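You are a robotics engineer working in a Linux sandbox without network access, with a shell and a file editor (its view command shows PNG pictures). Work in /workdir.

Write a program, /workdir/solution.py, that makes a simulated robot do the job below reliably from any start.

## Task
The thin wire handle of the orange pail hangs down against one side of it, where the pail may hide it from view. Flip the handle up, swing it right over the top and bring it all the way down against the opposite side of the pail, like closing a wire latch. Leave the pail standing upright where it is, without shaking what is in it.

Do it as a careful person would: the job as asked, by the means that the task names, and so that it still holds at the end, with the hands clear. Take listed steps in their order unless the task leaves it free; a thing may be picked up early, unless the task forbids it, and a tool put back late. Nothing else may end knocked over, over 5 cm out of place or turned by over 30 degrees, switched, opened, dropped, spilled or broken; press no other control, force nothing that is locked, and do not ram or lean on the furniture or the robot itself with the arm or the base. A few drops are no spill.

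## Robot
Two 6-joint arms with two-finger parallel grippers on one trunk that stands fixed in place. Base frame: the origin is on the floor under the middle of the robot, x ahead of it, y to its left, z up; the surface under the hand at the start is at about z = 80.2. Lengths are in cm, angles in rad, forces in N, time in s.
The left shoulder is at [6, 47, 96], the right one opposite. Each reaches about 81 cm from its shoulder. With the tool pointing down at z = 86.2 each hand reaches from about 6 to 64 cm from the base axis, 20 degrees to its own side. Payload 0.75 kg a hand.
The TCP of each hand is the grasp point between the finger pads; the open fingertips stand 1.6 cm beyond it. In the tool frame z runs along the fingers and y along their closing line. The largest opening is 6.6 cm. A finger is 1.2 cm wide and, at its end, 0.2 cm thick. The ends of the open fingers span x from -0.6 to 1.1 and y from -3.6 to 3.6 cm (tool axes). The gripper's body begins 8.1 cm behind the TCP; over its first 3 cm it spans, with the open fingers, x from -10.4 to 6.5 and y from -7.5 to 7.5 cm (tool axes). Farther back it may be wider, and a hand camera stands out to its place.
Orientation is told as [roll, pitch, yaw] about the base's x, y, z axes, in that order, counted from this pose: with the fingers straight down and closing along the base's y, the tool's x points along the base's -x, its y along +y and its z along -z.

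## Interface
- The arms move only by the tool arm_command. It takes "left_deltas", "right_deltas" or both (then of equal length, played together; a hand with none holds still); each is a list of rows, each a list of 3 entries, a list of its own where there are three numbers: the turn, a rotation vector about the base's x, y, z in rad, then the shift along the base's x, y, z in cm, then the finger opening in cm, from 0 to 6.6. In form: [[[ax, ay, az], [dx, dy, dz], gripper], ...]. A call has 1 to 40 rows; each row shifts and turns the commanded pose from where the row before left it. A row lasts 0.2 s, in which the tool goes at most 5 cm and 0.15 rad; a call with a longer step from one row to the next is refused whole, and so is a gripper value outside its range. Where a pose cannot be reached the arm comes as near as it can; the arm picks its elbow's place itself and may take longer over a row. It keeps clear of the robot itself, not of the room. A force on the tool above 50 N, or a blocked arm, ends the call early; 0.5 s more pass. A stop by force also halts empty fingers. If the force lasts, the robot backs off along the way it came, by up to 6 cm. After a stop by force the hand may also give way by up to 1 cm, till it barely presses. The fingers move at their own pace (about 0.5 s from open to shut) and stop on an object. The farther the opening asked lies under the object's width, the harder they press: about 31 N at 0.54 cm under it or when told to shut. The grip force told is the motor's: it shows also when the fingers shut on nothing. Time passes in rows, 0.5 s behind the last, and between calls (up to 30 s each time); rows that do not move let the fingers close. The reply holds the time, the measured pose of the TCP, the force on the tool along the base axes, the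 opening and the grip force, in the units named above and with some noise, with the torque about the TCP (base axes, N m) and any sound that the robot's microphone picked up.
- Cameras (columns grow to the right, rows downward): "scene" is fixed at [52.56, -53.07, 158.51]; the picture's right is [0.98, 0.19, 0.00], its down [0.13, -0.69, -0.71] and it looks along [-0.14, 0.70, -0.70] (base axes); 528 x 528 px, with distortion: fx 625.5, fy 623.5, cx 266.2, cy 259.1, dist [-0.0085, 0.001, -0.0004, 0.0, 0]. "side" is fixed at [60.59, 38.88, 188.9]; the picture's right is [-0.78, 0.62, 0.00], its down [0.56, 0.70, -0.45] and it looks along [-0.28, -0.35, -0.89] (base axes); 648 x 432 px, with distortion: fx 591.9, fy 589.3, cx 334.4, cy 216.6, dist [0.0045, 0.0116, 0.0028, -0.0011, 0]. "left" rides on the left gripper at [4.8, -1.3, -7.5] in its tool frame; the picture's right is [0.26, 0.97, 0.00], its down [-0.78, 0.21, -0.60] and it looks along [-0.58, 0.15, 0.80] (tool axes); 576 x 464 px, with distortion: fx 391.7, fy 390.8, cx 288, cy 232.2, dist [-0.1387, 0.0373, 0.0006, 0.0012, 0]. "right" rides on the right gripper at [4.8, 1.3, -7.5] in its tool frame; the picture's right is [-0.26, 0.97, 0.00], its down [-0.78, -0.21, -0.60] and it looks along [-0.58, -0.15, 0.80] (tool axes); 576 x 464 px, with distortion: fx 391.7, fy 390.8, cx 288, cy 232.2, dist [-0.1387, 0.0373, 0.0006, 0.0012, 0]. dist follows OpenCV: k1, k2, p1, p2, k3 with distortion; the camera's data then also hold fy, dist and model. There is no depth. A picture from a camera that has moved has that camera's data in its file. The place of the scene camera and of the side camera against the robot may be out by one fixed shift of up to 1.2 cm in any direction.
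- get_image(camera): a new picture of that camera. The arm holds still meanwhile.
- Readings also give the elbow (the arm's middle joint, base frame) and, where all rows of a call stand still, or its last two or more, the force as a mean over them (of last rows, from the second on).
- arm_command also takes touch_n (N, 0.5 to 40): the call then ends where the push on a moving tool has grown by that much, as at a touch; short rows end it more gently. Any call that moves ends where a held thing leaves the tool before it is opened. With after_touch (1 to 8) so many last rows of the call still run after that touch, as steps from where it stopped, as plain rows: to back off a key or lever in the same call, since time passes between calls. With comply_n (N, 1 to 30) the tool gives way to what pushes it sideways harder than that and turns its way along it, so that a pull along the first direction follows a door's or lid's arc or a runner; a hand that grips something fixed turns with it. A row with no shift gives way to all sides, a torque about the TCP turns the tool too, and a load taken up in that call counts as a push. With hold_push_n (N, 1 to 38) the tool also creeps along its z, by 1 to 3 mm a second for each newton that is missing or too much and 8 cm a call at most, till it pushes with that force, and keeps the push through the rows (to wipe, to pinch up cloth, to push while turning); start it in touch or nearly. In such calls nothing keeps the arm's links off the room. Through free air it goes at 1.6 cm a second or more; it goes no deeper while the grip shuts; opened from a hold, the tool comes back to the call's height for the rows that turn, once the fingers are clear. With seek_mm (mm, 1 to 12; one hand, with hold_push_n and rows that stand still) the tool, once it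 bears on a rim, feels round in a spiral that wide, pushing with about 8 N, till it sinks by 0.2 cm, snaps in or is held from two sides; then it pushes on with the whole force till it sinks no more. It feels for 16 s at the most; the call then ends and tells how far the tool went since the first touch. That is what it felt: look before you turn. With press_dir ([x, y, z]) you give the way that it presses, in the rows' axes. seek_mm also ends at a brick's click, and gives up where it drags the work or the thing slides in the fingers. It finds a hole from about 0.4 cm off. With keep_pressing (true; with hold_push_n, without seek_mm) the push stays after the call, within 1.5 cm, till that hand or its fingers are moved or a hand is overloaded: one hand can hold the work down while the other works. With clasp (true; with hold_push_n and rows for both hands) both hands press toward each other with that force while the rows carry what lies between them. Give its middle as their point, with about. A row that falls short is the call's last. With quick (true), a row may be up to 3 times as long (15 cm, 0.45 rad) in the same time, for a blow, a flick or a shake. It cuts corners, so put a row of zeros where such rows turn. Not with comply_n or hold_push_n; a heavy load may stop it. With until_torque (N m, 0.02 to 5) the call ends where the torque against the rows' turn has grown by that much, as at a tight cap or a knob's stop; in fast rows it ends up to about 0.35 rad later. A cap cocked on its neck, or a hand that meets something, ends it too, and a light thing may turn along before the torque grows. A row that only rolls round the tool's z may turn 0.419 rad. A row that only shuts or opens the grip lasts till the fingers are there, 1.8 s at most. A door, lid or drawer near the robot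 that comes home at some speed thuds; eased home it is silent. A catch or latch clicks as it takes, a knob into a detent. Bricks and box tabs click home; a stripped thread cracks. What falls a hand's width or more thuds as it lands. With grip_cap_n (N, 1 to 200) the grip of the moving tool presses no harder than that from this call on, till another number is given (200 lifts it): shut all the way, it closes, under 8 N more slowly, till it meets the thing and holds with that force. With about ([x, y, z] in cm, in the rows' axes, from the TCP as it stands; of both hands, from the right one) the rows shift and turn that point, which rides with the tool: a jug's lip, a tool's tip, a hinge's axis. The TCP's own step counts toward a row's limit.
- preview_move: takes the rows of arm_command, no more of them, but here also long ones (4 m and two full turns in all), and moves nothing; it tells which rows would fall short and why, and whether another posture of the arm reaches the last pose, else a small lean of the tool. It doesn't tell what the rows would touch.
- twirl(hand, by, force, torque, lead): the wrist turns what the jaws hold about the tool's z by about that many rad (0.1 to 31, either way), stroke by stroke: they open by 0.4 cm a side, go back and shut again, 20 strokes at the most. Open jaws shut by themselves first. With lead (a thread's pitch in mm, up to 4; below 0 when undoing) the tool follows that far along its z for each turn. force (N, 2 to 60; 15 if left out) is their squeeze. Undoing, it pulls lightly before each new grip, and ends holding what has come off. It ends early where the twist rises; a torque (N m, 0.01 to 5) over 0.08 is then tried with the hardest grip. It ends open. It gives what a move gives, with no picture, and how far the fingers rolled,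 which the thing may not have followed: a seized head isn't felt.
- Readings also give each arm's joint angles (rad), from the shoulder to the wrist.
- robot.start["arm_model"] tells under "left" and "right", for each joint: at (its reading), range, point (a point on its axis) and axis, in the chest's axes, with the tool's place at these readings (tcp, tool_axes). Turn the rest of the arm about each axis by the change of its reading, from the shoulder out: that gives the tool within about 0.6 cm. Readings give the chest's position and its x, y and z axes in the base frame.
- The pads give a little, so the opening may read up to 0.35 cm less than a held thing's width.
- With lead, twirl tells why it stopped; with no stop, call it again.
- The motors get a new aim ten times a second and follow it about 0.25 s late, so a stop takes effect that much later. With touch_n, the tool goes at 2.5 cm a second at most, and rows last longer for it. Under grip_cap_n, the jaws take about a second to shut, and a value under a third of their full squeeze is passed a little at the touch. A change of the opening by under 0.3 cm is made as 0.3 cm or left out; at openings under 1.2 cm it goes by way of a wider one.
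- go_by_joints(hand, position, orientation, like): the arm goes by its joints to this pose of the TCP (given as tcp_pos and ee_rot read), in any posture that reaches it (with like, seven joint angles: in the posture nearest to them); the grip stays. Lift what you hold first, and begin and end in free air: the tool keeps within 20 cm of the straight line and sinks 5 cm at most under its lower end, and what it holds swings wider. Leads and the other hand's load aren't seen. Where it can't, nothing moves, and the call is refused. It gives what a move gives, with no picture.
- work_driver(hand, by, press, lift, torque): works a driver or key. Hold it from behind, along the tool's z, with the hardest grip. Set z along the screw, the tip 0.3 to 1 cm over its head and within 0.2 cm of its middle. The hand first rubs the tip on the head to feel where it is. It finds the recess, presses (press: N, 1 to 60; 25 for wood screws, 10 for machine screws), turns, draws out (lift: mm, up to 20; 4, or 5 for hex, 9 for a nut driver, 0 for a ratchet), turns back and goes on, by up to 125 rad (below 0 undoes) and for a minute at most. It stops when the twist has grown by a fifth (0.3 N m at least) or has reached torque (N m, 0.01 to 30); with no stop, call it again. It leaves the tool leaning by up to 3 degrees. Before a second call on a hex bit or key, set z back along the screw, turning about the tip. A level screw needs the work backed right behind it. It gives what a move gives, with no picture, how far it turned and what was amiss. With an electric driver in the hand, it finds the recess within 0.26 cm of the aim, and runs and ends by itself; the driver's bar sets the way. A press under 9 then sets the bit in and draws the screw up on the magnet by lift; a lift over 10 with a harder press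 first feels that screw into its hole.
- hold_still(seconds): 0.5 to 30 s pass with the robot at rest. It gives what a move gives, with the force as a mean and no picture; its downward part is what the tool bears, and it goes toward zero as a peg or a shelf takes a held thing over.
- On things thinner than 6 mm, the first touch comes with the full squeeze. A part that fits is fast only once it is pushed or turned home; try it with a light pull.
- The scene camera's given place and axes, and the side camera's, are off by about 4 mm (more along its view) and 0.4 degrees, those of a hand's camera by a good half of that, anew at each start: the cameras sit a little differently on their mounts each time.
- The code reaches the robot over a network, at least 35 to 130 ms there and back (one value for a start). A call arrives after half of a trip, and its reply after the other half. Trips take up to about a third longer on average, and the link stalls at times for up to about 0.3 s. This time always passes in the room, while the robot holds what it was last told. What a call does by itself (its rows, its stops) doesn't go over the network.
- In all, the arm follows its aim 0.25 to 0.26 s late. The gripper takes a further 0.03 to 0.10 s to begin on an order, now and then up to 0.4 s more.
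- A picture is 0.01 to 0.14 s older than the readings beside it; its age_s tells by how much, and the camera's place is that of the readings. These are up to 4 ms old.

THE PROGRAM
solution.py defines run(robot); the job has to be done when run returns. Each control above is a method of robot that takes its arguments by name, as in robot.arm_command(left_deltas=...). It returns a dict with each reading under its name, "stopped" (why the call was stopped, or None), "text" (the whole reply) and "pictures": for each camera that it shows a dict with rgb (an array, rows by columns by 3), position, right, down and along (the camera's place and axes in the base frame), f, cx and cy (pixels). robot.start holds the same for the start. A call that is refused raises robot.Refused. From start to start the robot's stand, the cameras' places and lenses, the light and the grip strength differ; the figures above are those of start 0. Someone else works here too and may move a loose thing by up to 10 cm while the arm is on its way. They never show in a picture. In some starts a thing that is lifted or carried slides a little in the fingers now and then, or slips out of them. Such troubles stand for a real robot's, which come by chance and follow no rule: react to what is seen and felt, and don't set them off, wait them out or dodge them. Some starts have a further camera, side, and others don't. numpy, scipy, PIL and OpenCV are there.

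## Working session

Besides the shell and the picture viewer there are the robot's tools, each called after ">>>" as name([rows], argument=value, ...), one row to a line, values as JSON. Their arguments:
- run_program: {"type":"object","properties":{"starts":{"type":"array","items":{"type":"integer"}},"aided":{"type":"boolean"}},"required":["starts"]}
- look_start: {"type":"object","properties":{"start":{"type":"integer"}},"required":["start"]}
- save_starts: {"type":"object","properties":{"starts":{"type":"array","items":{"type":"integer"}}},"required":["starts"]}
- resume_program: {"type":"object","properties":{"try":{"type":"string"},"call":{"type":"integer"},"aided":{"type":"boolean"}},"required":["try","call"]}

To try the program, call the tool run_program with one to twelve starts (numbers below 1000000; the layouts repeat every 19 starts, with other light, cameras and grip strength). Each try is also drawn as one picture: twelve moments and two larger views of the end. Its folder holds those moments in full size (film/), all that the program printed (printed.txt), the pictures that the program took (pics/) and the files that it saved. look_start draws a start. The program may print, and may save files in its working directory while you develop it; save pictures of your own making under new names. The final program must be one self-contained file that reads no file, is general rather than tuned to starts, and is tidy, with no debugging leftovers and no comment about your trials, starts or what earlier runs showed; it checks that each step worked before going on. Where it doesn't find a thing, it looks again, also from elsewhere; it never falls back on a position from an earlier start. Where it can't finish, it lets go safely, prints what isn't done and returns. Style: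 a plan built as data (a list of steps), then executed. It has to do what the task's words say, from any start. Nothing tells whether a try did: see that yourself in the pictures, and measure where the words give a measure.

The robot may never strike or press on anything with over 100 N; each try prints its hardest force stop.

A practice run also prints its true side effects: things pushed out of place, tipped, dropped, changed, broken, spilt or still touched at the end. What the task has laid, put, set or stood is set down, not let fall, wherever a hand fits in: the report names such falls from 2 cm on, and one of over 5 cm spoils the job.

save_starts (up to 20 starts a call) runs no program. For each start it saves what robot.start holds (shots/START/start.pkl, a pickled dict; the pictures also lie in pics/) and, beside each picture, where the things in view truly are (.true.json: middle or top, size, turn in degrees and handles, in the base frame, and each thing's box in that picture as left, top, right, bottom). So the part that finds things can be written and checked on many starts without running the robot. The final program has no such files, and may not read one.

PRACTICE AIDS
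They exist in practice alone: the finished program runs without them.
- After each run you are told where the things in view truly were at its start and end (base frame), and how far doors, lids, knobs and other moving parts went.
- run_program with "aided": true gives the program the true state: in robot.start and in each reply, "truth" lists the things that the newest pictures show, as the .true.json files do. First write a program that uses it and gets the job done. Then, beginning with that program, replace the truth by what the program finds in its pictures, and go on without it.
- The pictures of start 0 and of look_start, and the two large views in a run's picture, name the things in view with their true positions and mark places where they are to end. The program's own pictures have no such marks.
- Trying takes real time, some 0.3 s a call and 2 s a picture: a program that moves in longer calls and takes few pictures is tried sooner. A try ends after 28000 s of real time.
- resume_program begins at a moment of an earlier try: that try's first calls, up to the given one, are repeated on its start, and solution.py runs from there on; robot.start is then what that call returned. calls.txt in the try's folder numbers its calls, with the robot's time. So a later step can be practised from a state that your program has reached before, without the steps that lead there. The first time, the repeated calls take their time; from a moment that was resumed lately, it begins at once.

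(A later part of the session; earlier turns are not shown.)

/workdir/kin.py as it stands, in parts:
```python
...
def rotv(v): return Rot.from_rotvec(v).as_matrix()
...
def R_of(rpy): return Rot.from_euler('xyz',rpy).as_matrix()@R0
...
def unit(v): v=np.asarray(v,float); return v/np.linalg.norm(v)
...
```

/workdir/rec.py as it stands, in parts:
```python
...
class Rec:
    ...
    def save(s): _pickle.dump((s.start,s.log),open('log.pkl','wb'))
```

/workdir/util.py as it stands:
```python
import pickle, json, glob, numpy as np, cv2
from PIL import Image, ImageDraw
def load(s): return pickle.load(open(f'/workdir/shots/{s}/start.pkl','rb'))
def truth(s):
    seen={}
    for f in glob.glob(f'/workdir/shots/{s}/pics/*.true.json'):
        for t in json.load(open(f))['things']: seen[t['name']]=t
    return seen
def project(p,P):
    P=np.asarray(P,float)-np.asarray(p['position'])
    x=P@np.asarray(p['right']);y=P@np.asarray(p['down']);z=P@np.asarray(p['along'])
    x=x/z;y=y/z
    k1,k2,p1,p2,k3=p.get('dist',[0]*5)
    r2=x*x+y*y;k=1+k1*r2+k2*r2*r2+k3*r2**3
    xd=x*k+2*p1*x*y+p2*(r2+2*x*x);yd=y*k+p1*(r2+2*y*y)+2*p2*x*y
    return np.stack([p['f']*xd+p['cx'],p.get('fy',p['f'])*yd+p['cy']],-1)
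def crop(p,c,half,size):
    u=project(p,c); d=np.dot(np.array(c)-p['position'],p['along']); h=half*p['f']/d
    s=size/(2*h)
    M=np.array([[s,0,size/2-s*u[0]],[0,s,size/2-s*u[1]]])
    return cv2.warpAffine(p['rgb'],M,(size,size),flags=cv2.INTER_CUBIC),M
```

View /workdir/viz/z.png

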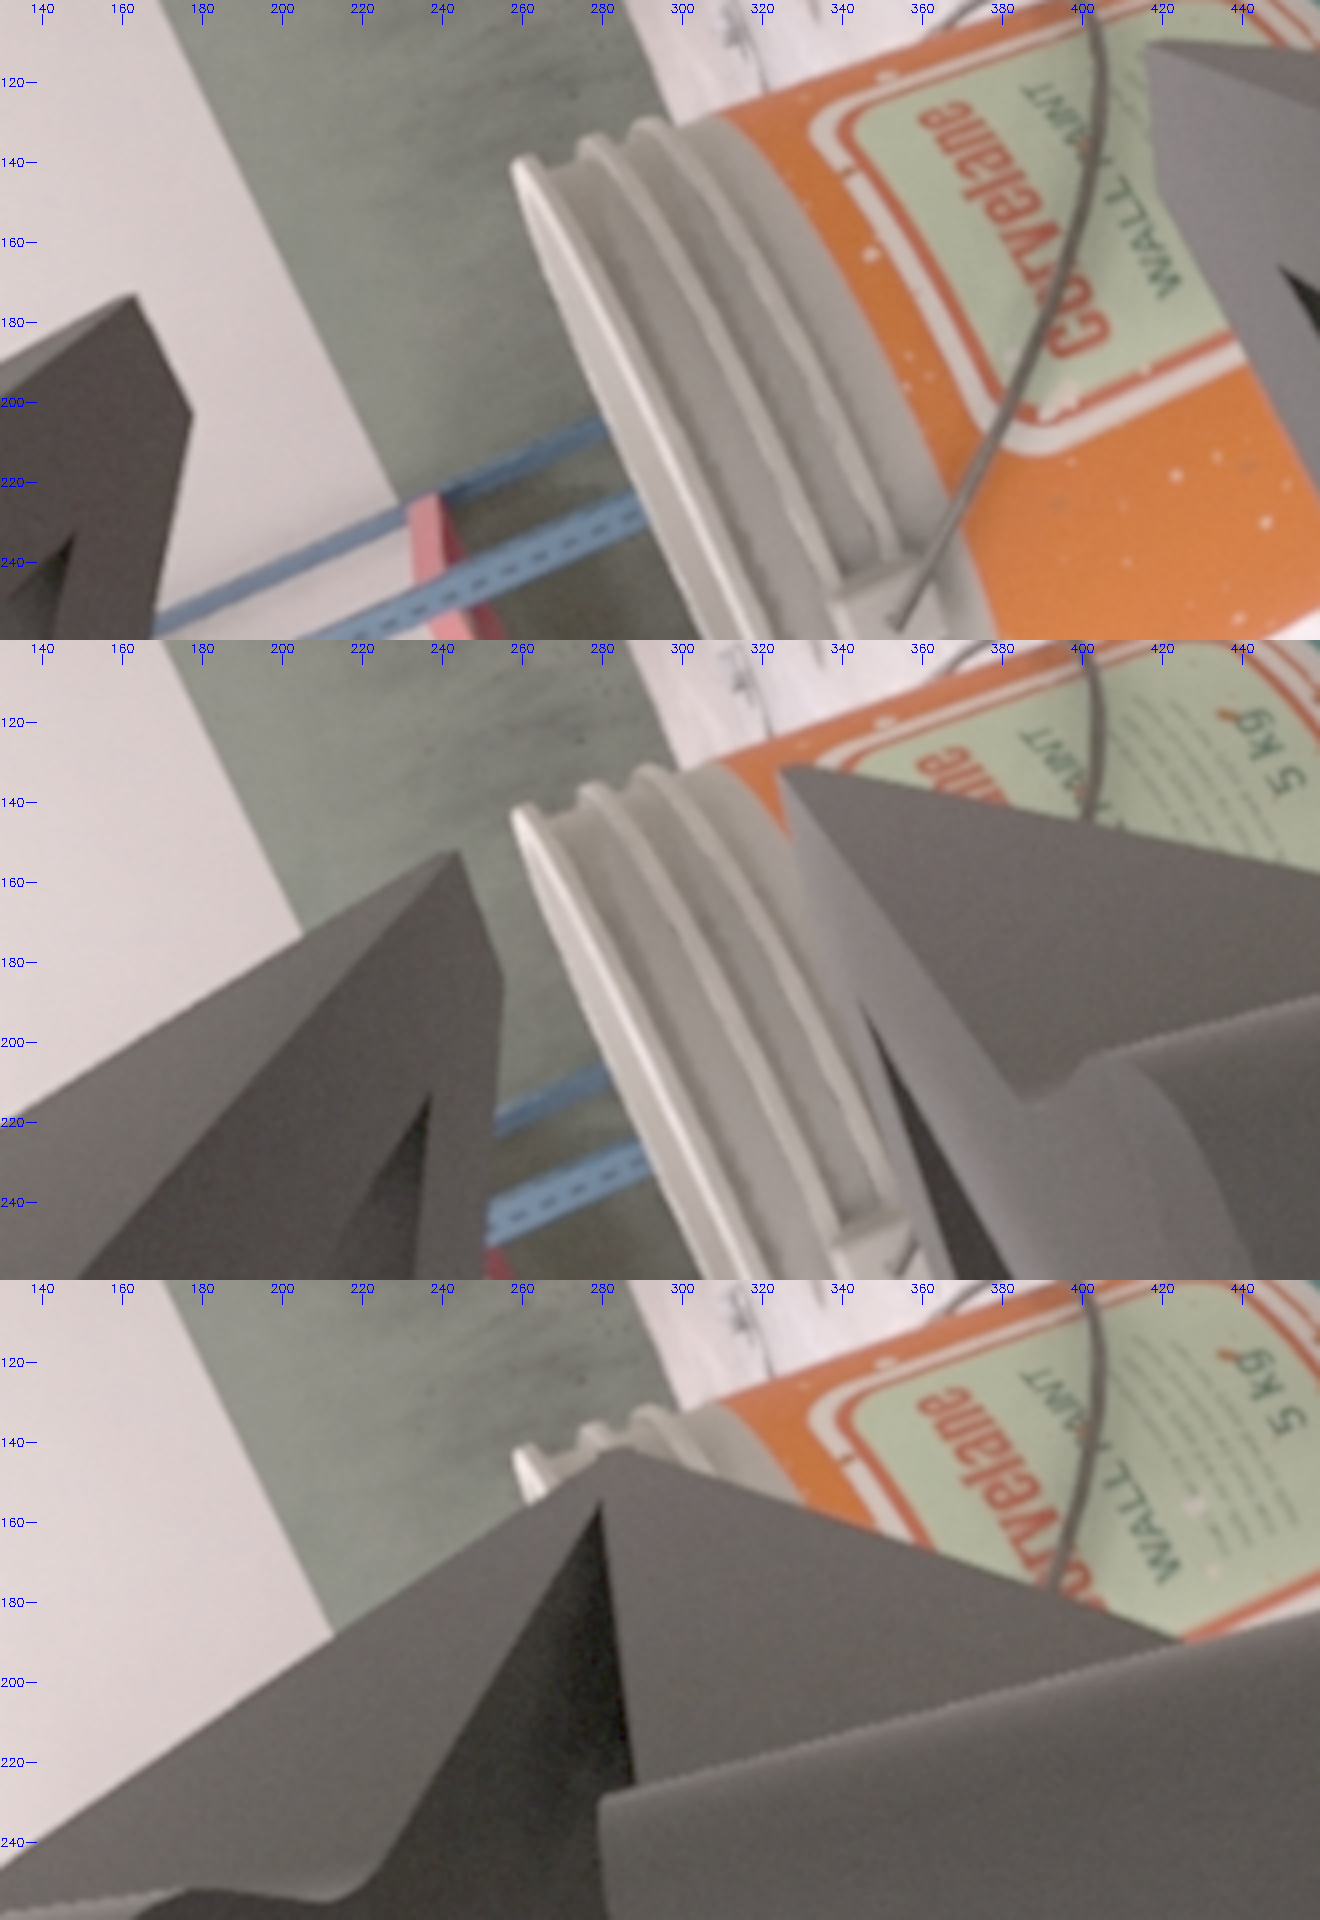

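```bash
cd /workdir; cat > t4.py <<'EOF'
from util import *
from kin import *
np.set_printoptions(precision=2,suppress=True,linewidth=170)
def mount(d,h):
    p=d['pictures'][h];R=R_of(d[h+'_ee_rot']);t=np.array(d[h+'_tcp_pos'])
    return {**p,'position':R.T@(p['position']-t),**{k:R.T@p[k] for k in('right','down','along')}}
def ray(c,uv):
    Km=np.array([[c['f'],0,c['cx']],[0,c['fy'],c['cy']],[0,0,1]])
    x=cv2.undistortPoints(np.array([[uv]],float),Km,np.array(c['dist']))[0,0]
    return unit(c['along']+x[0]*c['right']+x[1]*c['down'])
if __name__=='__main__':
    d=load(0);c=mount(d,'right');print(c['position'])
    for g,uv in ((-3.3,(163,173)),(-3.3,(178,203)),(3.3,(416,110)),(3.3,(419,147)),(-1.03,(244,152)),(-1.03,(256,185)),(1.03,(324.5,131)),(-3.3,(135,464)),(3.3,(568,464))):
        r=ray(c,uv);print(g,c['position']+r*(g-c['position'][1])/r[1], 'z=1.6:',c['position']+r*(1.6-c['position'][2])/r[2])
    def tri(obs):
        A=np.zeros((3,3));b=np.zeros(3)
        for g,uv in obs:
            r=ray(c,uv);M=np.eye(3)-np.outer(r,r);A+=M;b+=M@(c['position']-[0,g,0])
        return np.linalg.solve(A,b)
    print(tri([(-3.3,(163,173)),(-1.03,(244,152)),(3.3,(416,110)),(1.03,(324.5,131))]))
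    print(tri([(-3.3,(178,203)),(-1.03,(256,185)),(3.3,(419,147))]))
    print(tri([(-3.3,(163,173)),(-1.03,(244,152))]),tri([(3.3,(416,110)),(1.03,(324.5,131))]))
    ims=[]
    for s in range(19):
        d=load(s);row=[]
        for h in('left','right'):
            c=mount(d,h);im=c['rgb'].copy()
            for sg in(-1,1):
                u=project(c,np.array([[0.5,sg*3.3,1.6],[-0.55,sg*3.3,1.6]]))
                for q in u:cv2.circle(im,(int(round(q[0])),int(round(q[1]))),1,(0,255,0),-1)
                x,y=u[0].astype(int);row.append(cv2.resize(im[y-30:y+50,x-40:x+40],None,fx=2,fy=2))
        ims.append(np.hstack(row))
        print(s,c['position'],c['f'],c['rgb'].shape,end=';')
    Image.fromarray(np.vstack([np.hstack(ims[i:i+3]) for i in range(0,18,3)])).save('viz/z.png')
EOF
python3 t4.py
```

```text
[ 4.8   1.15 -7.51]
-3.3 [ 0.99 -3.3   1.64] z=1.6: [ 1.   -3.28  1.6 ]
-3.3 [-0.   -3.3   1.64] z=1.6: [ 0.02 -3.28  1.6 ]
3.3 [1.07 3.3  1.48] z=1.6: [1.02 3.33 1.6 ]
3.3 [0.07 3.3  1.5 ] z=1.6: [0.02 3.32 1.6 ]
-1.03 [ 0.97 -1.03  1.68] z=1.6: [ 1.   -1.01  1.6 ]
-1.03 [-0.05 -1.03  1.7 ] z=1.6: [-0.   -1.01  1.6 ]
1.03 [-1.18  1.03  6.94] z=1.6: [1.03 1.07 1.6 ]
-3.3 [-1.41 -3.3  -4.78] z=1.6: [-15.91 -13.68   1.6 ]
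3.3 [-0.98  3.3  -5.68] z=1.6: [-23.99  11.86   1.6 ]
[1.02 0.03 1.58]
[0.02 0.02 1.6 ]
[1.   0.02 1.59] [1.   0.04 1.66]
0 [ 4.8   1.15 -7.51] 391.7 (464, 576, 3);1 [ 4.84  1.15 -7.51] 391.7 (464, 576, 3);2 [ 4.83  1.16 -7.51] 391.7 (464, 576, 3);3 [ 4.81  1.16 -7.48] 391.7 (464, 576, 3);4 [ 4.8   1.14 -7.51] 391.7 (464, 576, 3);5 [ 4.8   1.17 -7.5 ] 391.7 (464, 576, 3);6 [ 4.81  1.15 -7.51] 391.7 (464, 576, 3);7 [ 4.8   1.18 -7.54] 391.7 (464, 576, 3);8 [ 4.81  1.17 -7.52] 391.7 (464, 576, 3);9 [ 4.82  1.13 -7.51] 391.7 (464, 576, 3);10 [ 4.81  1.13 -7.53] 391.7 (464, 576, 3);11 [ 4.8   1.15 -7.5 ] 391.7 (464, 576, 3);12 [ 4.8   1.13 -7.53] 391.7 (464, 576, 3);13 [ 4.79  1.16 -7.53] 391.7 (464, 576, 3);14 [ 4.82  1.17 -7.5 ] 391.7 (464, 576, 3);15 [ 4.79  1.16 -7.51] 391.7 (464, 576, 3);16 [ 4.83  1.14 -7.5 ] 391.7 (464, 576, 3);17 [ 4.83  1.13 -7.52] 391.7 (464, 576, 3);18 [ 4.8   1.17 -7.51] 391.7 (464, 576, 3);
```

View /workdir/viz/z.png

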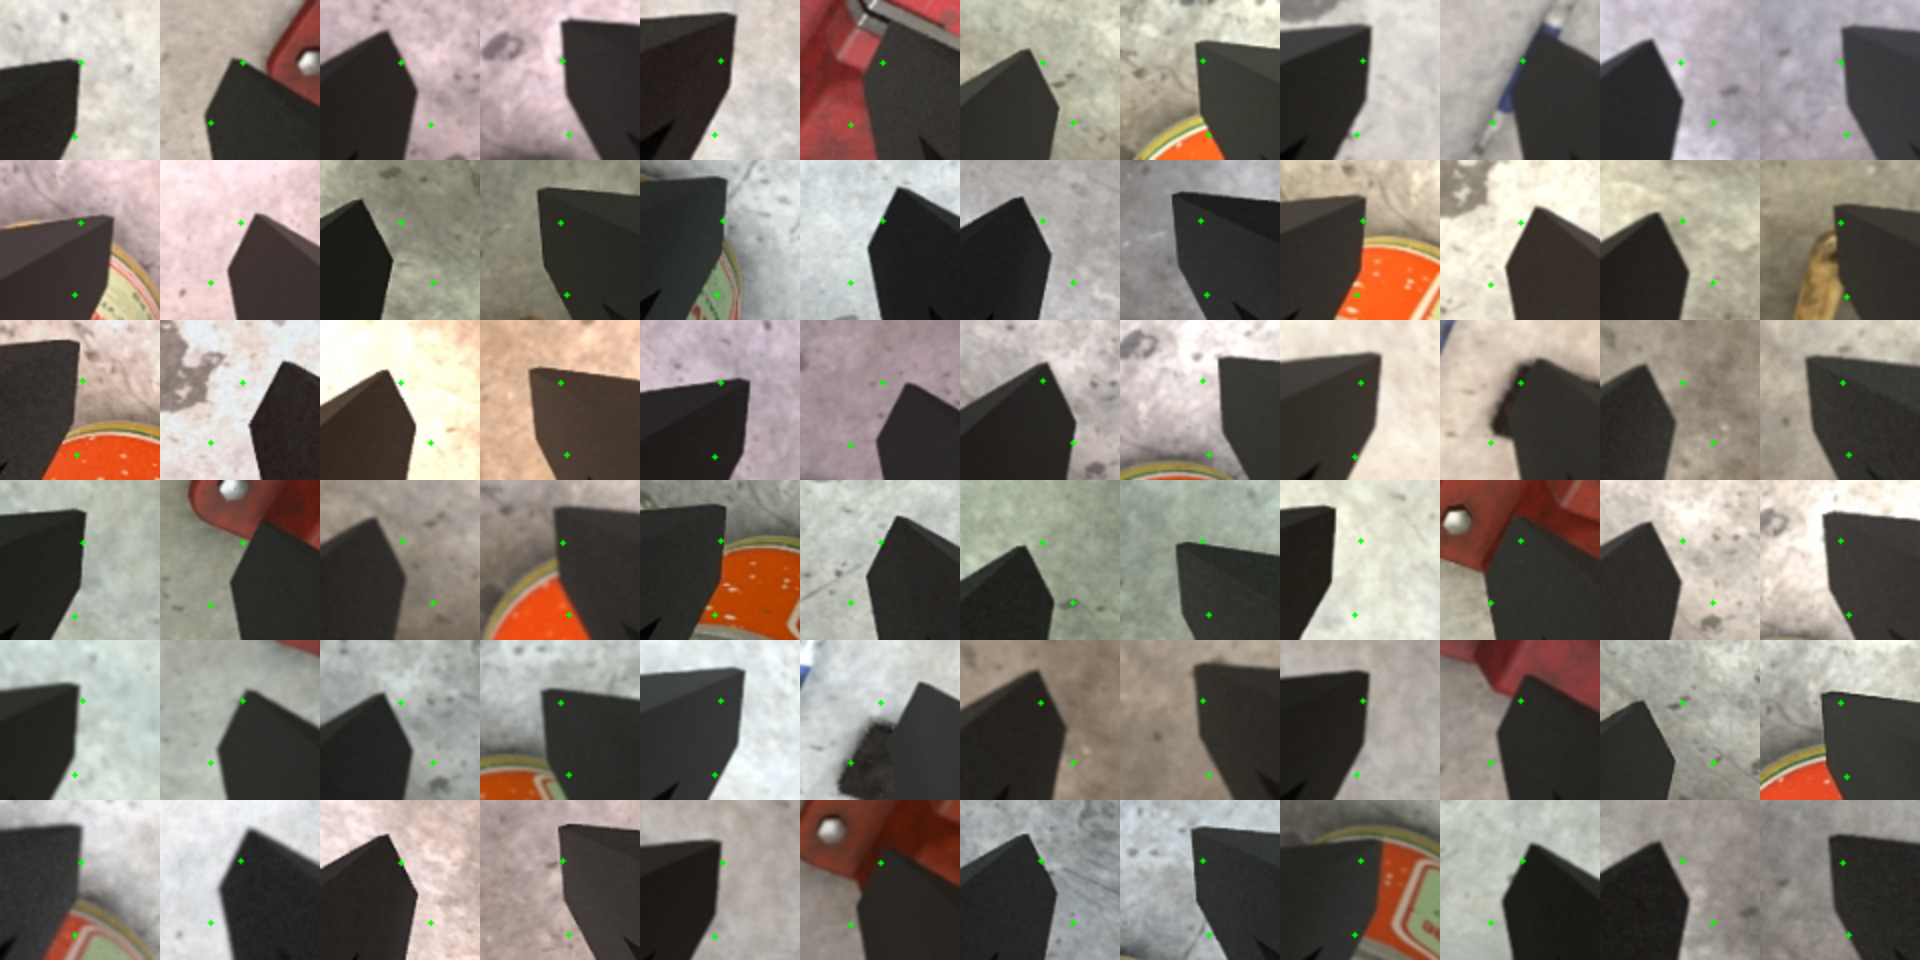

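```bash
cd /workdir; cat > calib.py <<'EOF'
from util import *
from kin import *
from scipy.optimize import least_squares
from scipy.ndimage import map_coordinates, gaussian_filter1d
np.set_printoptions(precision=2,suppress=True,linewidth=170)
Z=np.array([0,0,1.])
def views(run,hand):
    st,log=pickle.load(open(f'runs/{run}/log.pkl','rb'))
    t=[x for x in st['truth'] if x['name']=='wire bail'][0]
    pv=np.array(t['pivot']);a=unit(t['axis']);u=np.cross(Z,a);Rp=np.c_[u,np.cross(Z,u),Z];out=[]
    for n,k,r in log:
        if n in('arm_command','go_by_joints'): last=r
        if n=='get_image' and k['camera']==hand:
            p=r['pictures'][hand];R=R_of(last[hand+'_ee_rot']);tcp=np.array(last[hand+'_tcp_pos'])
            out.append(dict(p=p,Rp=Rp,pv=pv,R=R,tcp=tcp,q=np.array(last[hand+'_joint angles']),run=run,g=last[hand+'_opening']))
    return out
def prep(v):
    im=cv2.GaussianBlur(v['p']['rgb'].astype(np.float32),(0,0),0.8)
    v['O']=im[...,0]-im[...,1];v['Rr']=im[...,0];v['L']=im.mean(-1)
    v['On']=(im[...,0]-im[...,1])/(im.sum(-1)+30)
    m=np.zeros(im.shape[:2],np.uint8)
    for sg in(-1,1):
        F=np.array([[x,sg*(v['g']/2+y),z] for x,y,z in[(-.3,-.25,1.9),(1.3,-.25,1.9),(1.3,.5,1.9),(-1.6,-.25,-5),(2,-.25,-4),(2,3,-3),(-1.6,3,-3)]])
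        u=project({**v['p'],'dist':[0]*5},F@v['R'].T+v['tcp'])
        u2=project(v['p'],F[:3]@v['R'].T+v['tcp'])
        cv2.fillConvexPoly(m,cv2.convexHull(np.r_[u,u2].astype(np.int32)),1)
    v['mask']=m
names=['rt','ht','rb','hb','rin','rout','w0','r1','n1','n2','th']
S0=np.array([8.7,-1.7,7.9,-13,8.9,9.45,10.2,13.3,2.3,2.3,139.])
def wire(S,s):
    w0,r1,n1,n2,th=S[6:11];T=np.radians(th)
    y=w0*np.sign(np.cos(s))*np.abs(np.cos(s))**(2/n1);r=r1*np.abs(np.sin(s))**(2/n2)
    return np.c_[r*np.sin(T),y,r*np.cos(T)]
def circ(r,h,a): return np.c_[r*np.cos(a),r*np.sin(a),h+0*a]
def contours(S,c,sel=None):
    """c camera position in the pail frame; returns points, points moved outward, kinds, visible"""
    rt,ht,rb,hb,rin,rout=S[:6];a=np.linspace(0,2*np.pi,120,endpoint=False)
    k=(rt-rb)/(ht-hb);d=np.hypot(*c[:2]);ac=np.arctan2(c[1],c[0]);half=np.arccos(np.clip((rt+k*(c[2]-ht))/d,-1,1))
    front=np.cos(a-ac)>np.cos(half*0.93)
    P=[];T=[];O=[];K=[];V=[]
    def add(p,t,o,kind,vis): P.append(p);T.append(t);O.append(o+0*p);K.append(np.full(len(p),kind));V.append(vis&np.ones(len(p),bool))
    tan=circ(1,0,a+np.pi/2)
    add(circ(rt,ht,a),tan,Z,0,front);add(circ(rb,hb,a),tan,-Z,1,front)
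    h=np.linspace(hb+.3,ht-.3,25)
    for sg in(-1,1):
        A=ac+sg*half+0*h;add(circ(rt+k*(h-ht),h,A),circ(k,1,A),circ(1,0,A),2,True)
    add(circ(rin,2.55,a),tan,circ(1,0,a),3,c[2]>6)
    add(circ(rout,2.4,a),tan,circ(1,0,a),4,(c[2]>6)&(np.cos(a-ac)<0.1))
    s=np.linspace(0.06,np.pi-0.06,80);add(wire(S,s),wire(S,s+.001)-wire(S,s),Z,5,True)
    P,T,O,K,V=map(np.concatenate,(P,T,O,K,V))
    lam=np.linspace(0.03,1,60)[:,None,None];dirs=(c-P);dirs/=np.linalg.norm(dirs,axis=1)[:,None];Q=P+dirs*lam*25
    rad=np.hypot(Q[...,0],Q[...,1]);hid=((Q[...,2]<2.55)&(rad<np.where(Q[...,2]>-0.6,9.45,rt+k*(Q[...,2]-ht)-.15))).any(0)
    V&=~hid|(K==3)|(K==4)
    return P,T,O,K,V
def posed(v,x): 
    E=rotv(x[:3]);return E@v['Rp'],v['tcp']+E@(v['pv']-v['tcp'])+x[3:6]
def proj(v,x,P): R,t=posed(v,x);return project(v['p'],P@R.T+t)
def campos(v,x): R,t=posed(v,x);return R.T@(v['p']['position']-t)
def measure(v,x,S,L):
    P,T,O,K,V=contours(S,campos(v,x));U=proj(v,x,P)
    t=proj(v,x,P+1e-3*T/np.linalg.norm(T,axis=1)[:,None])-U;N=np.c_[-t[:,1],t[:,0]];N/=np.linalg.norm(N,axis=1)[:,None]
    N*=np.sign(((proj(v,x,P+1e-2*O)-U)*N).sum(1)+1e-12)[:,None]
    o=np.arange(-L-6,L+6.1,.5);XY=U[:,None]+o[None,:,None]*N[:,None]
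    def prof(ch,cv=0): return map_coordinates(v[ch],[XY[...,1],XY[...,0]],order=1,cval=cv)
    bad=map_coordinates(v['mask'],[XY[...,1],XY[...,0]],order=0,cval=1)>0
    from scipy.ndimage import maximum_filter1d
    bad=maximum_filter1d(bad,11,axis=1)
    On=prof('On');eo=-gaussian_filter1d(prof('O'),2,order=1,axis=1)/6*(np.roll(On,6,1)>0.2)*(np.roll(On,-7,1)<0.15)
    Lg=gaussian_filter1d(np.log(prof('L')+10),2,order=1,axis=1)/0.012
    Rr=np.log(prof('Rr')+10);ew=(np.minimum(np.roll(Rr,9,1),np.roll(Rr,-9,1))-gaussian_filter1d(Rr,2.5,axis=1))/0.2
    E=np.where((K<3)[:,None],eo,np.where((K==3)[:,None],Lg,np.where((K==4)[:,None],np.abs(Lg),ew)))
    E[bad]=0;E[:,np.abs(o)>L]=0
    pk=(E>np.roll(E,1,1))&(E>=np.roll(E,-1,1))&(np.roll(E,1,1)>0)&(np.roll(E,-1,1)>0)
    W=np.minimum(E,3)*pk*np.exp(-(o/L)**2);j=W.argmax(1).clip(1,len(o)-2);i=np.arange(len(j))
    a,b,c=E[i,j-1],E[i,j],E[i,j+1];off=o[j]+.5*.5*(a-c)/(a-2*b+c-1e-9)
    ok=V&(b>1)&(W.max(1)>0)
    return np.flatnonzero(ok),(U+off[:,None]*N)[ok],N[ok],K[ok]
def resid(v,x,S,m):
    P=contours_pts(S,campos(v,x))[m[0]];return ((proj(v,x,P)-m[1])*m[2]).sum(1)
def contours_pts(S,c):
    rt,ht,rb,hb,rin,rout=S[:6];a=np.linspace(0,2*np.pi,120,endpoint=False)
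    k=(rt-rb)/(ht-hb);d=np.hypot(*c[:2]);ac=np.arctan2(c[1],c[0]);half=np.arccos(np.clip((rt+k*(c[2]-ht))/d,-1,1));h=np.linspace(hb+.3,ht-.3,25)
    return np.concatenate([circ(rt,ht,a),circ(rb,hb,a)]+[circ(rt+k*(h-ht),h,ac+sg*half+0*h) for sg in(-1,1)]+[circ(rin,2.55,a),circ(rout,2.4,a),wire(S,np.linspace(0.06,np.pi-0.06,80))])
def fit(v,x,S,Ls):
    for L in Ls:
        m=measure(v,x,S,L)
        x=least_squares(lambda x:np.r_[resid(v,x,S,m),x[:3]/0.1,x[3:]/1.5],x,loss='cauchy',f_scale=max(L/4,1),max_nfev=15,x_scale=[.05]*3+[1]*3).x
    return x,m
def draw(v,x,S,m=None):
    im=v['p']['rgb'].copy();P,T,O,K,V=contours(S,campos(v,x))
    for q in proj(v,x,P[V]):
        if np.abs(q).max()<2000:cv2.circle(im,(int(q[0]*16),int(q[1]*16)),20,(0,0,255),-1,cv2.LINE_AA,4)
    if m:
        for q in m[1]:cv2.circle(im,(int(q[0]*16),int(q[1]*16)),14,(0,255,0),-1,cv2.LINE_AA,4)
    return im
def grid(ims,cols,out='viz/z.png',sc=1):
    ims=[cv2.resize(i,None,fx=sc,fy=sc,interpolation=cv2.INTER_AREA) for i in ims]
    while len(ims)%cols:ims.append(ims[0]*0)
    Image.fromarray(np.vstack([np.hstack(ims[i:i+cols]) for i in range(0,len(ims),cols)])).save(out)
if __name__=='__main__':
    VS=views('003_start15','left')+views('003_start1','right')+views('003_start13','right')
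    ims=[]
    for v in VS:
        prep(v);v['x'],m=fit(v,np.zeros(6),S0,[40,30,20,12,8,5]);ims.append(draw(v,v['x'],S0,m))
        print(v['run'],len(m[0]),np.median(np.abs(resid(v,v['x'],S0,m))).round(2),np.degrees(v['x'][:3]),v['x'][3:])
    pickle.dump(VS,open('vs.pkl','wb'));grid(ims[:24],6,sc=0.56)
EOF
time python3 calib.py
```

```text
003_start15 212 0.75 [0.4  0.19 1.36] [ 0.03 -0.29  0.62]
003_start15 238 0.69 [ 0.4   0.11 -0.19] [0.62 0.28 0.69]
003_start15 128 0.7 [ 1.   -1.45 14.49] [-5.58 -5.17 -0.38]
003_start15 119 0.26 [ 0.58  0.5  -0.42] [ 0.77  0.7  -0.12]
003_start15 87 0.34 [ 0.05  0.19 -0.38] [ 0.65  0.48 -0.3 ]
003_start15 124 0.23 [ 0.6   0.28 -0.47] [ 0.8   0.74 -0.16]
003_start15 233 0.91 [ 0.55 -0.05 -0.05] [0.51 0.2  0.65]
003_start15 250 0.76 [0.42 0.14 0.58] [0.12 0.13 0.53]
003_start15 192 0.42 [0.22 0.72 1.43] [-0.09  0.18  0.59]
003_start15 133 0.23 [ 0.19  0.66 -0.09] [ 0.33  0.51 -0.05]
003_start15 80 0.5 [1.56 2.01 0.13] [ 0.97 -0.15  0.3 ]
003_start15 93 0.63 [-0.93  0.16 -0.52] [ 0.94  0.08 -0.29]
003_start1 268 0.73 [-3.2  -2.23  2.62] [0.35 0.16 0.06]
003_start1 328 0.5 [-3.37 -3.21  2.06] [0.29 0.21 0.07]
003_start1 134 0.31 [-1.34 -3.23  3.54] [ 0.77 -0.02 -0.72]
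003_start1 115 0.43 [-2.29 -4.25  4.35] [ 0.51  0.7  -0.28]
003_start1 81 0.31 [-4.49 -4.64  4.06] [0.08 0.65 0.09]
003_start1 119 0.42 [-2.41 -4.29  4.4 ] [ 0.54  0.68 -0.28]
003_start1 306 0.51 [-3.56 -3.43  2.12] [0.21 0.2  0.07]
003_start1 239 0.66 [-3.44 -2.88  1.88] [ 0.03  0.12 -0.01]
003_start1 178 0.75 [-3.23 -3.05  1.17] [-0.5  -0.17  0.06]
003_start1 137 0.25 [-1.74 -3.7   2.72] [-0.04 -0.4  -0.45]
003_start1 69 0.71 [ 0.86 -5.21  4.51] [ 0.05 -0.78 -1.25]
003_start1 69 0.75 [ 1.19 -5.33  3.83] [-0.3  -0.58 -1.18]
003_start13 216 0.51 [-0.91 -0.01 -2.58] [0.21 0.5  0.36]
003_start13 263 0.78 [-1.15  0.58 -1.95] [ 0.41 -0.01  0.2 ]
003_start13 140 0.26 [-0.4   1.12 -0.45] [ 0.89 -0.3  -0.79]
003_start13 127 0.25 [-1.14  1.09 -0.41] [ 0.48 -0.56 -1.06]
003_start13 123 0.3 [-1.64  0.92 -0.5 ] [ 0.4  -0.4  -0.91]
003_start13 113 0.17 [-1.59  1.07 -0.39] [ 0.48 -0.56 -0.91]
003_start13 258 0.91 [-1.31  0.04 -1.89] [0.35 0.02 0.25]
003_start13 252 0.71 [-1.54  0.52 -2.65] [-0.1   0.09  0.13]
003_start13 183 0.39 [-1.86  0.97 -2.9 ] [-0.34 -0.21 -0.  ]
003_start13 135 0.31 [-2.13  0.75 -0.84] [-0.   -0.39 -0.78]
003_start13 81 0.57 [ 0.98 -0.42  1.11] [ 0.17 -0.86 -1.56]
003_start13 73 0.56 [-0.71  0.39  0.97] [ 0.05 -0.57 -1.18]
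real	0m9.840s
user	0m8.850s
sys	0m0.908s
```

View /workdir/viz/z.png

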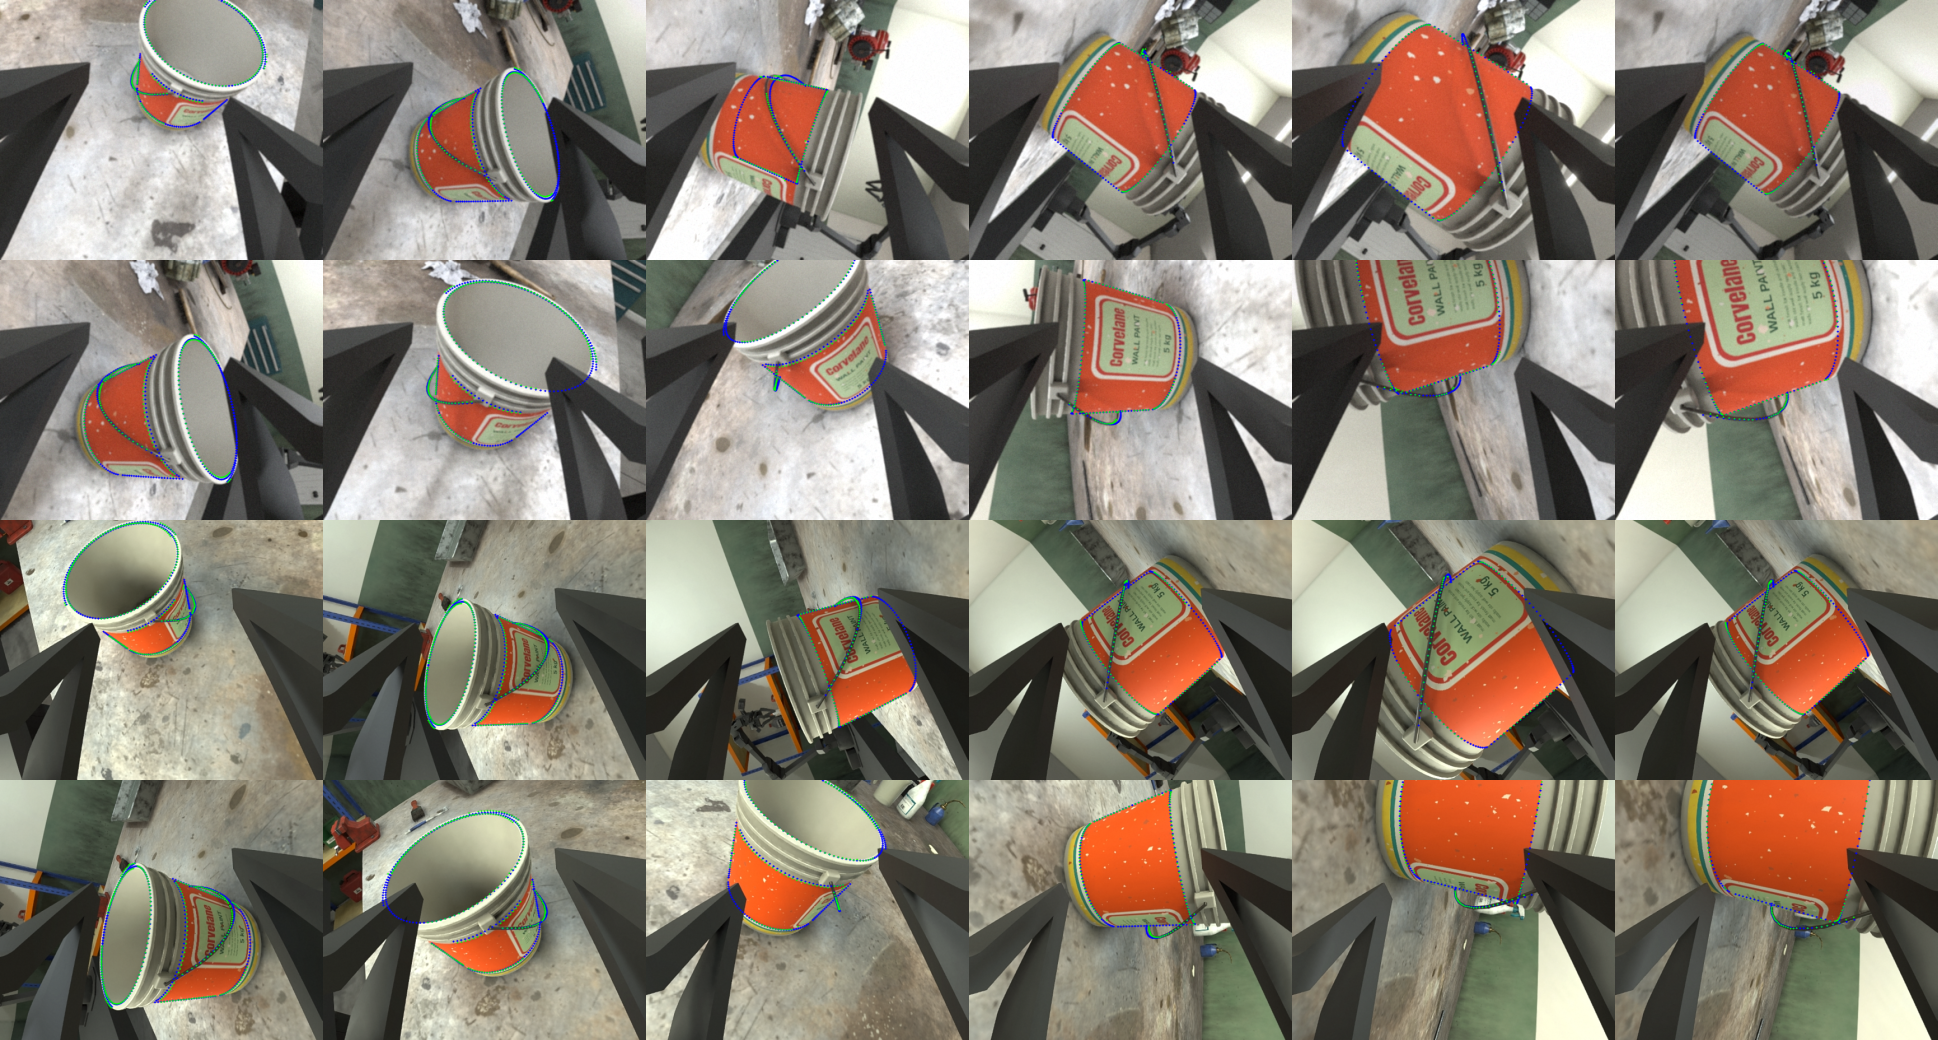

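```bash
cd /workdir; cat > ba.py <<'EOF'
from calib import *
from scipy.sparse import lil_matrix
VS=pickle.load(open('vs.pkl','rb'));S=S0.copy()
VS[2]['x']=VS[3]['x'].copy()
for it in range(5):
    ms=[]
    for v in VS:
        v['x'],m=fit(v,v['x'],S,[10,6] if it<3 else [4]);ms.append(m)
    def F(X):
        S=X[:11];r=[]
        for i,(v,m) in enumerate(zip(VS,ms)):
            x=X[11+6*i:17+6*i];r+=[resid(v,x,S,m),x[3:]/0.7,x[:3]/0.1]
        return np.concatenate(r+[[(S[10]-139)*1]])
    X=np.r_[S,np.concatenate([v['x'] for v in VS])];n=len(F(X));sp=lil_matrix((n,len(X)));sp[:,:11]=1;o=0
    for i,m in enumerate(ms):k=len(m[0])+6;sp[o:o+k,11+6*i:17+6*i]=1;o+=k
    sol=least_squares(F,X,jac_sparsity=sp,loss='cauchy',f_scale=0.7,x_scale='jac',max_nfev=25);X=sol.x;S=X[:11]
    for i,v in enumerate(VS):v['x']=X[11+6*i:17+6*i]
    print(dict(zip(names,S.round(2).tolist())),np.median(np.abs(sol.fun)))
for v,m in zip(VS,ms):print(v['run'],len(m[0]),np.median(np.abs(resid(v,v['x'],S,m))).round(2),np.degrees(v['x'][:3]),v['x'][3:],'tool',np.degrees(v['R'].T@v['x'][:3]),v['R'].T@v['x'][3:])
pickle.dump((VS,S),open('vs2.pkl','wb'))
grid([draw(VS[i],VS[i]['x'],S,ms[i]) for i in (2,7,13,16,21,30)],3,sc=1.1)
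EOF
time python3 ba.py
```

```text
{'rt': 8.74, 'ht': -1.73, 'rb': 7.89, 'hb': -13.07, 'rin': 8.84, 'rout': 9.32, 'w0': 10.2, 'r1': 13.05, 'n1': 2.22, 'n2': 2.41, 'th': 138.83} 0.4217592951797437
{'rt': 8.76, 'ht': -1.76, 'rb': 7.89, 'hb': -13.12, 'rin': 8.79, 'rout': 9.15, 'w0': 10.18, 'r1': 13.02, 'n1': 2.15, 'n2': 2.49, 'th': 138.72} 0.3621170914573962
{'rt': 8.76, 'ht': -1.79, 'rb': 7.89, 'hb': -13.17, 'rin': 8.75, 'rout': 9.03, 'w0': 10.16, 'r1': 13.02, 'n1': 2.12, 'n2': 2.54, 'th': 138.67} 0.3099323940811324
{'rt': 8.74, 'ht': -1.82, 'rb': 7.89, 'hb': -13.21, 'rin': 8.73, 'rout': 8.97, 'w0': 10.13, 'r1': 13.04, 'n1': 2.08, 'n2': 2.6, 'th': 138.66} 0.25293489583215434
{'rt': 8.73, 'ht': -1.84, 'rb': 7.9, 'hb': -13.24, 'rin': 8.71, 'rout': 8.94, 'w0': 10.11, 'r1': 13.06, 'n1': 2.05, 'n2': 2.65, 'th': 138.67} 0.22085577338829085
003_start15 218 0.16 [-0.7   0.14  0.76] [0.22 0.3  0.5 ] tool [ 0.45  0.58 -0.73] [ 0.33 -0.32 -0.42]
003_start15 243 0.18 [-0.42  0.37  0.68] [0.42 0.46 0.38] tool [ 0.22  0.53 -0.67] [ 0.59 -0.22 -0.36]
003_start15 119 0.14 [-0.42  0.37  0.64] [0.44 0.51 0.  ] tool [-0.19  0.5  -0.66] [ 0.59 -0.14 -0.28]
003_start15 114 0.14 [-0.03  0.54  0.68] [ 0.36  0.57 -0.1 ] tool [ 0.02  0.53 -0.68] [ 0.58 -0.03 -0.34]
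003_start15 87 0.11 [0.01 0.43 0.7 ] [ 0.36  0.4  -0.14] tool [-0.    0.59 -0.58] [ 0.53 -0.04 -0.18]
003_start15 116 0.15 [0.23 0.39 0.59] [ 0.39  0.6  -0.08] tool [ 0.19  0.58 -0.43] [ 0.62  0.   -0.36]
003_start15 236 0.19 [-0.32  0.26  0.6 ] [0.42 0.41 0.4 ] tool [ 0.21  0.47 -0.52] [ 0.61 -0.17 -0.32]
003_start15 257 0.16 [-0.52  0.39  0.68] [0.24 0.37 0.37] tool [ 0.48  0.35 -0.73] [ 0.29 -0.35 -0.35]
003_start15 191 0.31 [-0.44  0.41  1.2 ] [-0.06  0.33  0.36] tool [ 0.88 -0.54 -0.86] [ 0.13 -0.23 -0.42]
003_start15 140 0.17 [-0.11  0.42  0.28] [0.22 0.43 0.  ] tool [ 0.08 -0.16 -0.48] [-0.24  0.1  -0.4 ]
003_start15 83 0.41 [1.08 1.65 0.89] [ 0.83 -0.33  0.34] tool [-1.51  0.04 -1.56] [-0.86 -0.17  0.4 ]
003_start15 93 0.5 [0.34 1.54 1.05] [ 0.72 -0.2   0.14] tool [-0.87 -0.34 -1.65] [-0.7   0.02  0.31]
003_start1 270 0.21 [-2.43 -3.17  2.86] [ 0.07 -0.23 -0.05] tool [ 0.44 -0.77 -4.83] [-0.13  0.16 -0.13]
003_start1 332 0.33 [-2.71 -3.38  1.98] [ 0.21  0.01 -0.08] tool [-0.07 -1.16 -4.61] [0.08 0.17 0.12]
003_start1 140 0.19 [-2.43 -3.42  1.87] [ 0.09 -0.1  -0.31] tool [-0.58 -0.73 -4.5 ] [0.09 0.32 0.03]
003_start1 112 0.4 [-3.1  -4.14  3.59] [0.1  0.93 0.12] tool [-1.58 -1.66 -5.86] [-0.41 -0.24  0.81]
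003_start1 83 0.34 [-4.98 -4.45  3.3 ] [-0.22  0.79  0.34] tool [-2.85 -0.59 -6.85] [-0.67 -0.31  0.5 ]
003_start1 114 0.33 [-2.63 -4.2   3.73] [ 0.2   0.85 -0.07] tool [-1.19 -1.95 -5.77] [-0.24 -0.1   0.83]
003_start1 310 0.35 [-2.86 -3.55  2.04] [ 0.15  0.01 -0.06] tool [-0.18 -1.19 -4.85] [0.07 0.12 0.08]
003_start1 242 0.21 [-2.69 -3.51  2.1 ] [-0.12 -0.07 -0.16] tool [ 0.78 -0.89 -4.75] [-0.19 -0.07 -0.07]
003_start1 186 0.23 [-2.71 -3.4   1.61] [-0.4  -0.2  -0.23] tool [ 0.93 -0.4  -4.52] [-0.04 -0.42 -0.28]
003_start1 132 0.14 [-1.46 -3.77  2.13] [-0.21 -0.24 -0.39] tool [ 1.02  0.99 -4.34] [ 0.17 -0.45 -0.15]
003_start1 68 0.15 [-1.82 -3.81  2.18] [-0.18 -0.23 -0.5 ] tool [ 0.29  1.16 -4.6 ] [ 0.3  -0.48 -0.13]
003_start1 70 0.16 [-2.04 -3.72  2.21] [-0.21 -0.16 -0.45] tool [ 0.49  1.29 -4.58] [ 0.32 -0.4  -0.08]
003_start13 221 0.22 [ 0.15 -0.29 -2.14] [ 0.3  -0.13  0.32] tool [-1.95  0.25  0.91] [ 0.26  0.32 -0.18]
003_start13 265 0.23 [-0.47  0.7  -2.01] [ 0.48 -0.28  0.04] tool [-1.78  0.7   1.04] [ 0.38  0.4  -0.11]
003_start13 149 0.25 [-0.77  1.01 -1.87] [ 0.33 -0.45 -0.54] tool [-1.23  1.5   1.16] [ 0.4   0.65 -0.16]
003_start13 135 0.15 [-1.44  1.3  -1.42] [ 0.06 -0.54 -0.83] tool [-1.39  1.62  1.1 ] [ 0.5   0.83 -0.23]
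003_start13 136 0.2 [-1.8   1.17 -1.47] [ 0.11 -0.36 -0.73] tool [-1.66  1.8   0.88] [ 0.44  0.7  -0.09]
003_start13 118 0.16 [-1.73  1.22 -1.38] [ 0.08 -0.54 -0.72] tool [-1.59  1.73  0.94] [ 0.49  0.71 -0.26]
003_start13 257 0.24 [-0.56  0.24 -1.84] [ 0.47 -0.22  0.1 ] tool [-1.68  0.8   0.57] [ 0.42  0.31 -0.08]
003_start13 264 0.2 [-0.7   0.64 -2.24] [ 0.09 -0.25  0.06] tool [-2.07 -0.8   0.99] [ 0.    0.17 -0.22]
003_start13 192 0.3 [-1.18  0.61 -2.72] [-0.33 -0.3  -0.27] tool [-0.88 -2.74  0.94] [-0.11 -0.41 -0.31]
003_start13 132 0.14 [-1.98  0.73 -1.18] [-0.08 -0.24 -0.69] tool [ 1.95 -0.99  1.03] [ 0.06 -0.73 -0.05]
003_start13 81 0.11 [-1.43  0.67 -1.52] [-0.22 -0.34 -0.88] tool [ 1.9  -0.72  0.82] [ 0.49 -0.83 -0.12]
003_start13 74 0.13 [-1.53  0.98 -1.39] [-0.3  -0.25 -0.87] tool [ 1.98 -0.46  1.06] [ 0.57 -0.76 -0.05]
real	0m28.850s
user	0m27.943s
sys	0m0.712s
```

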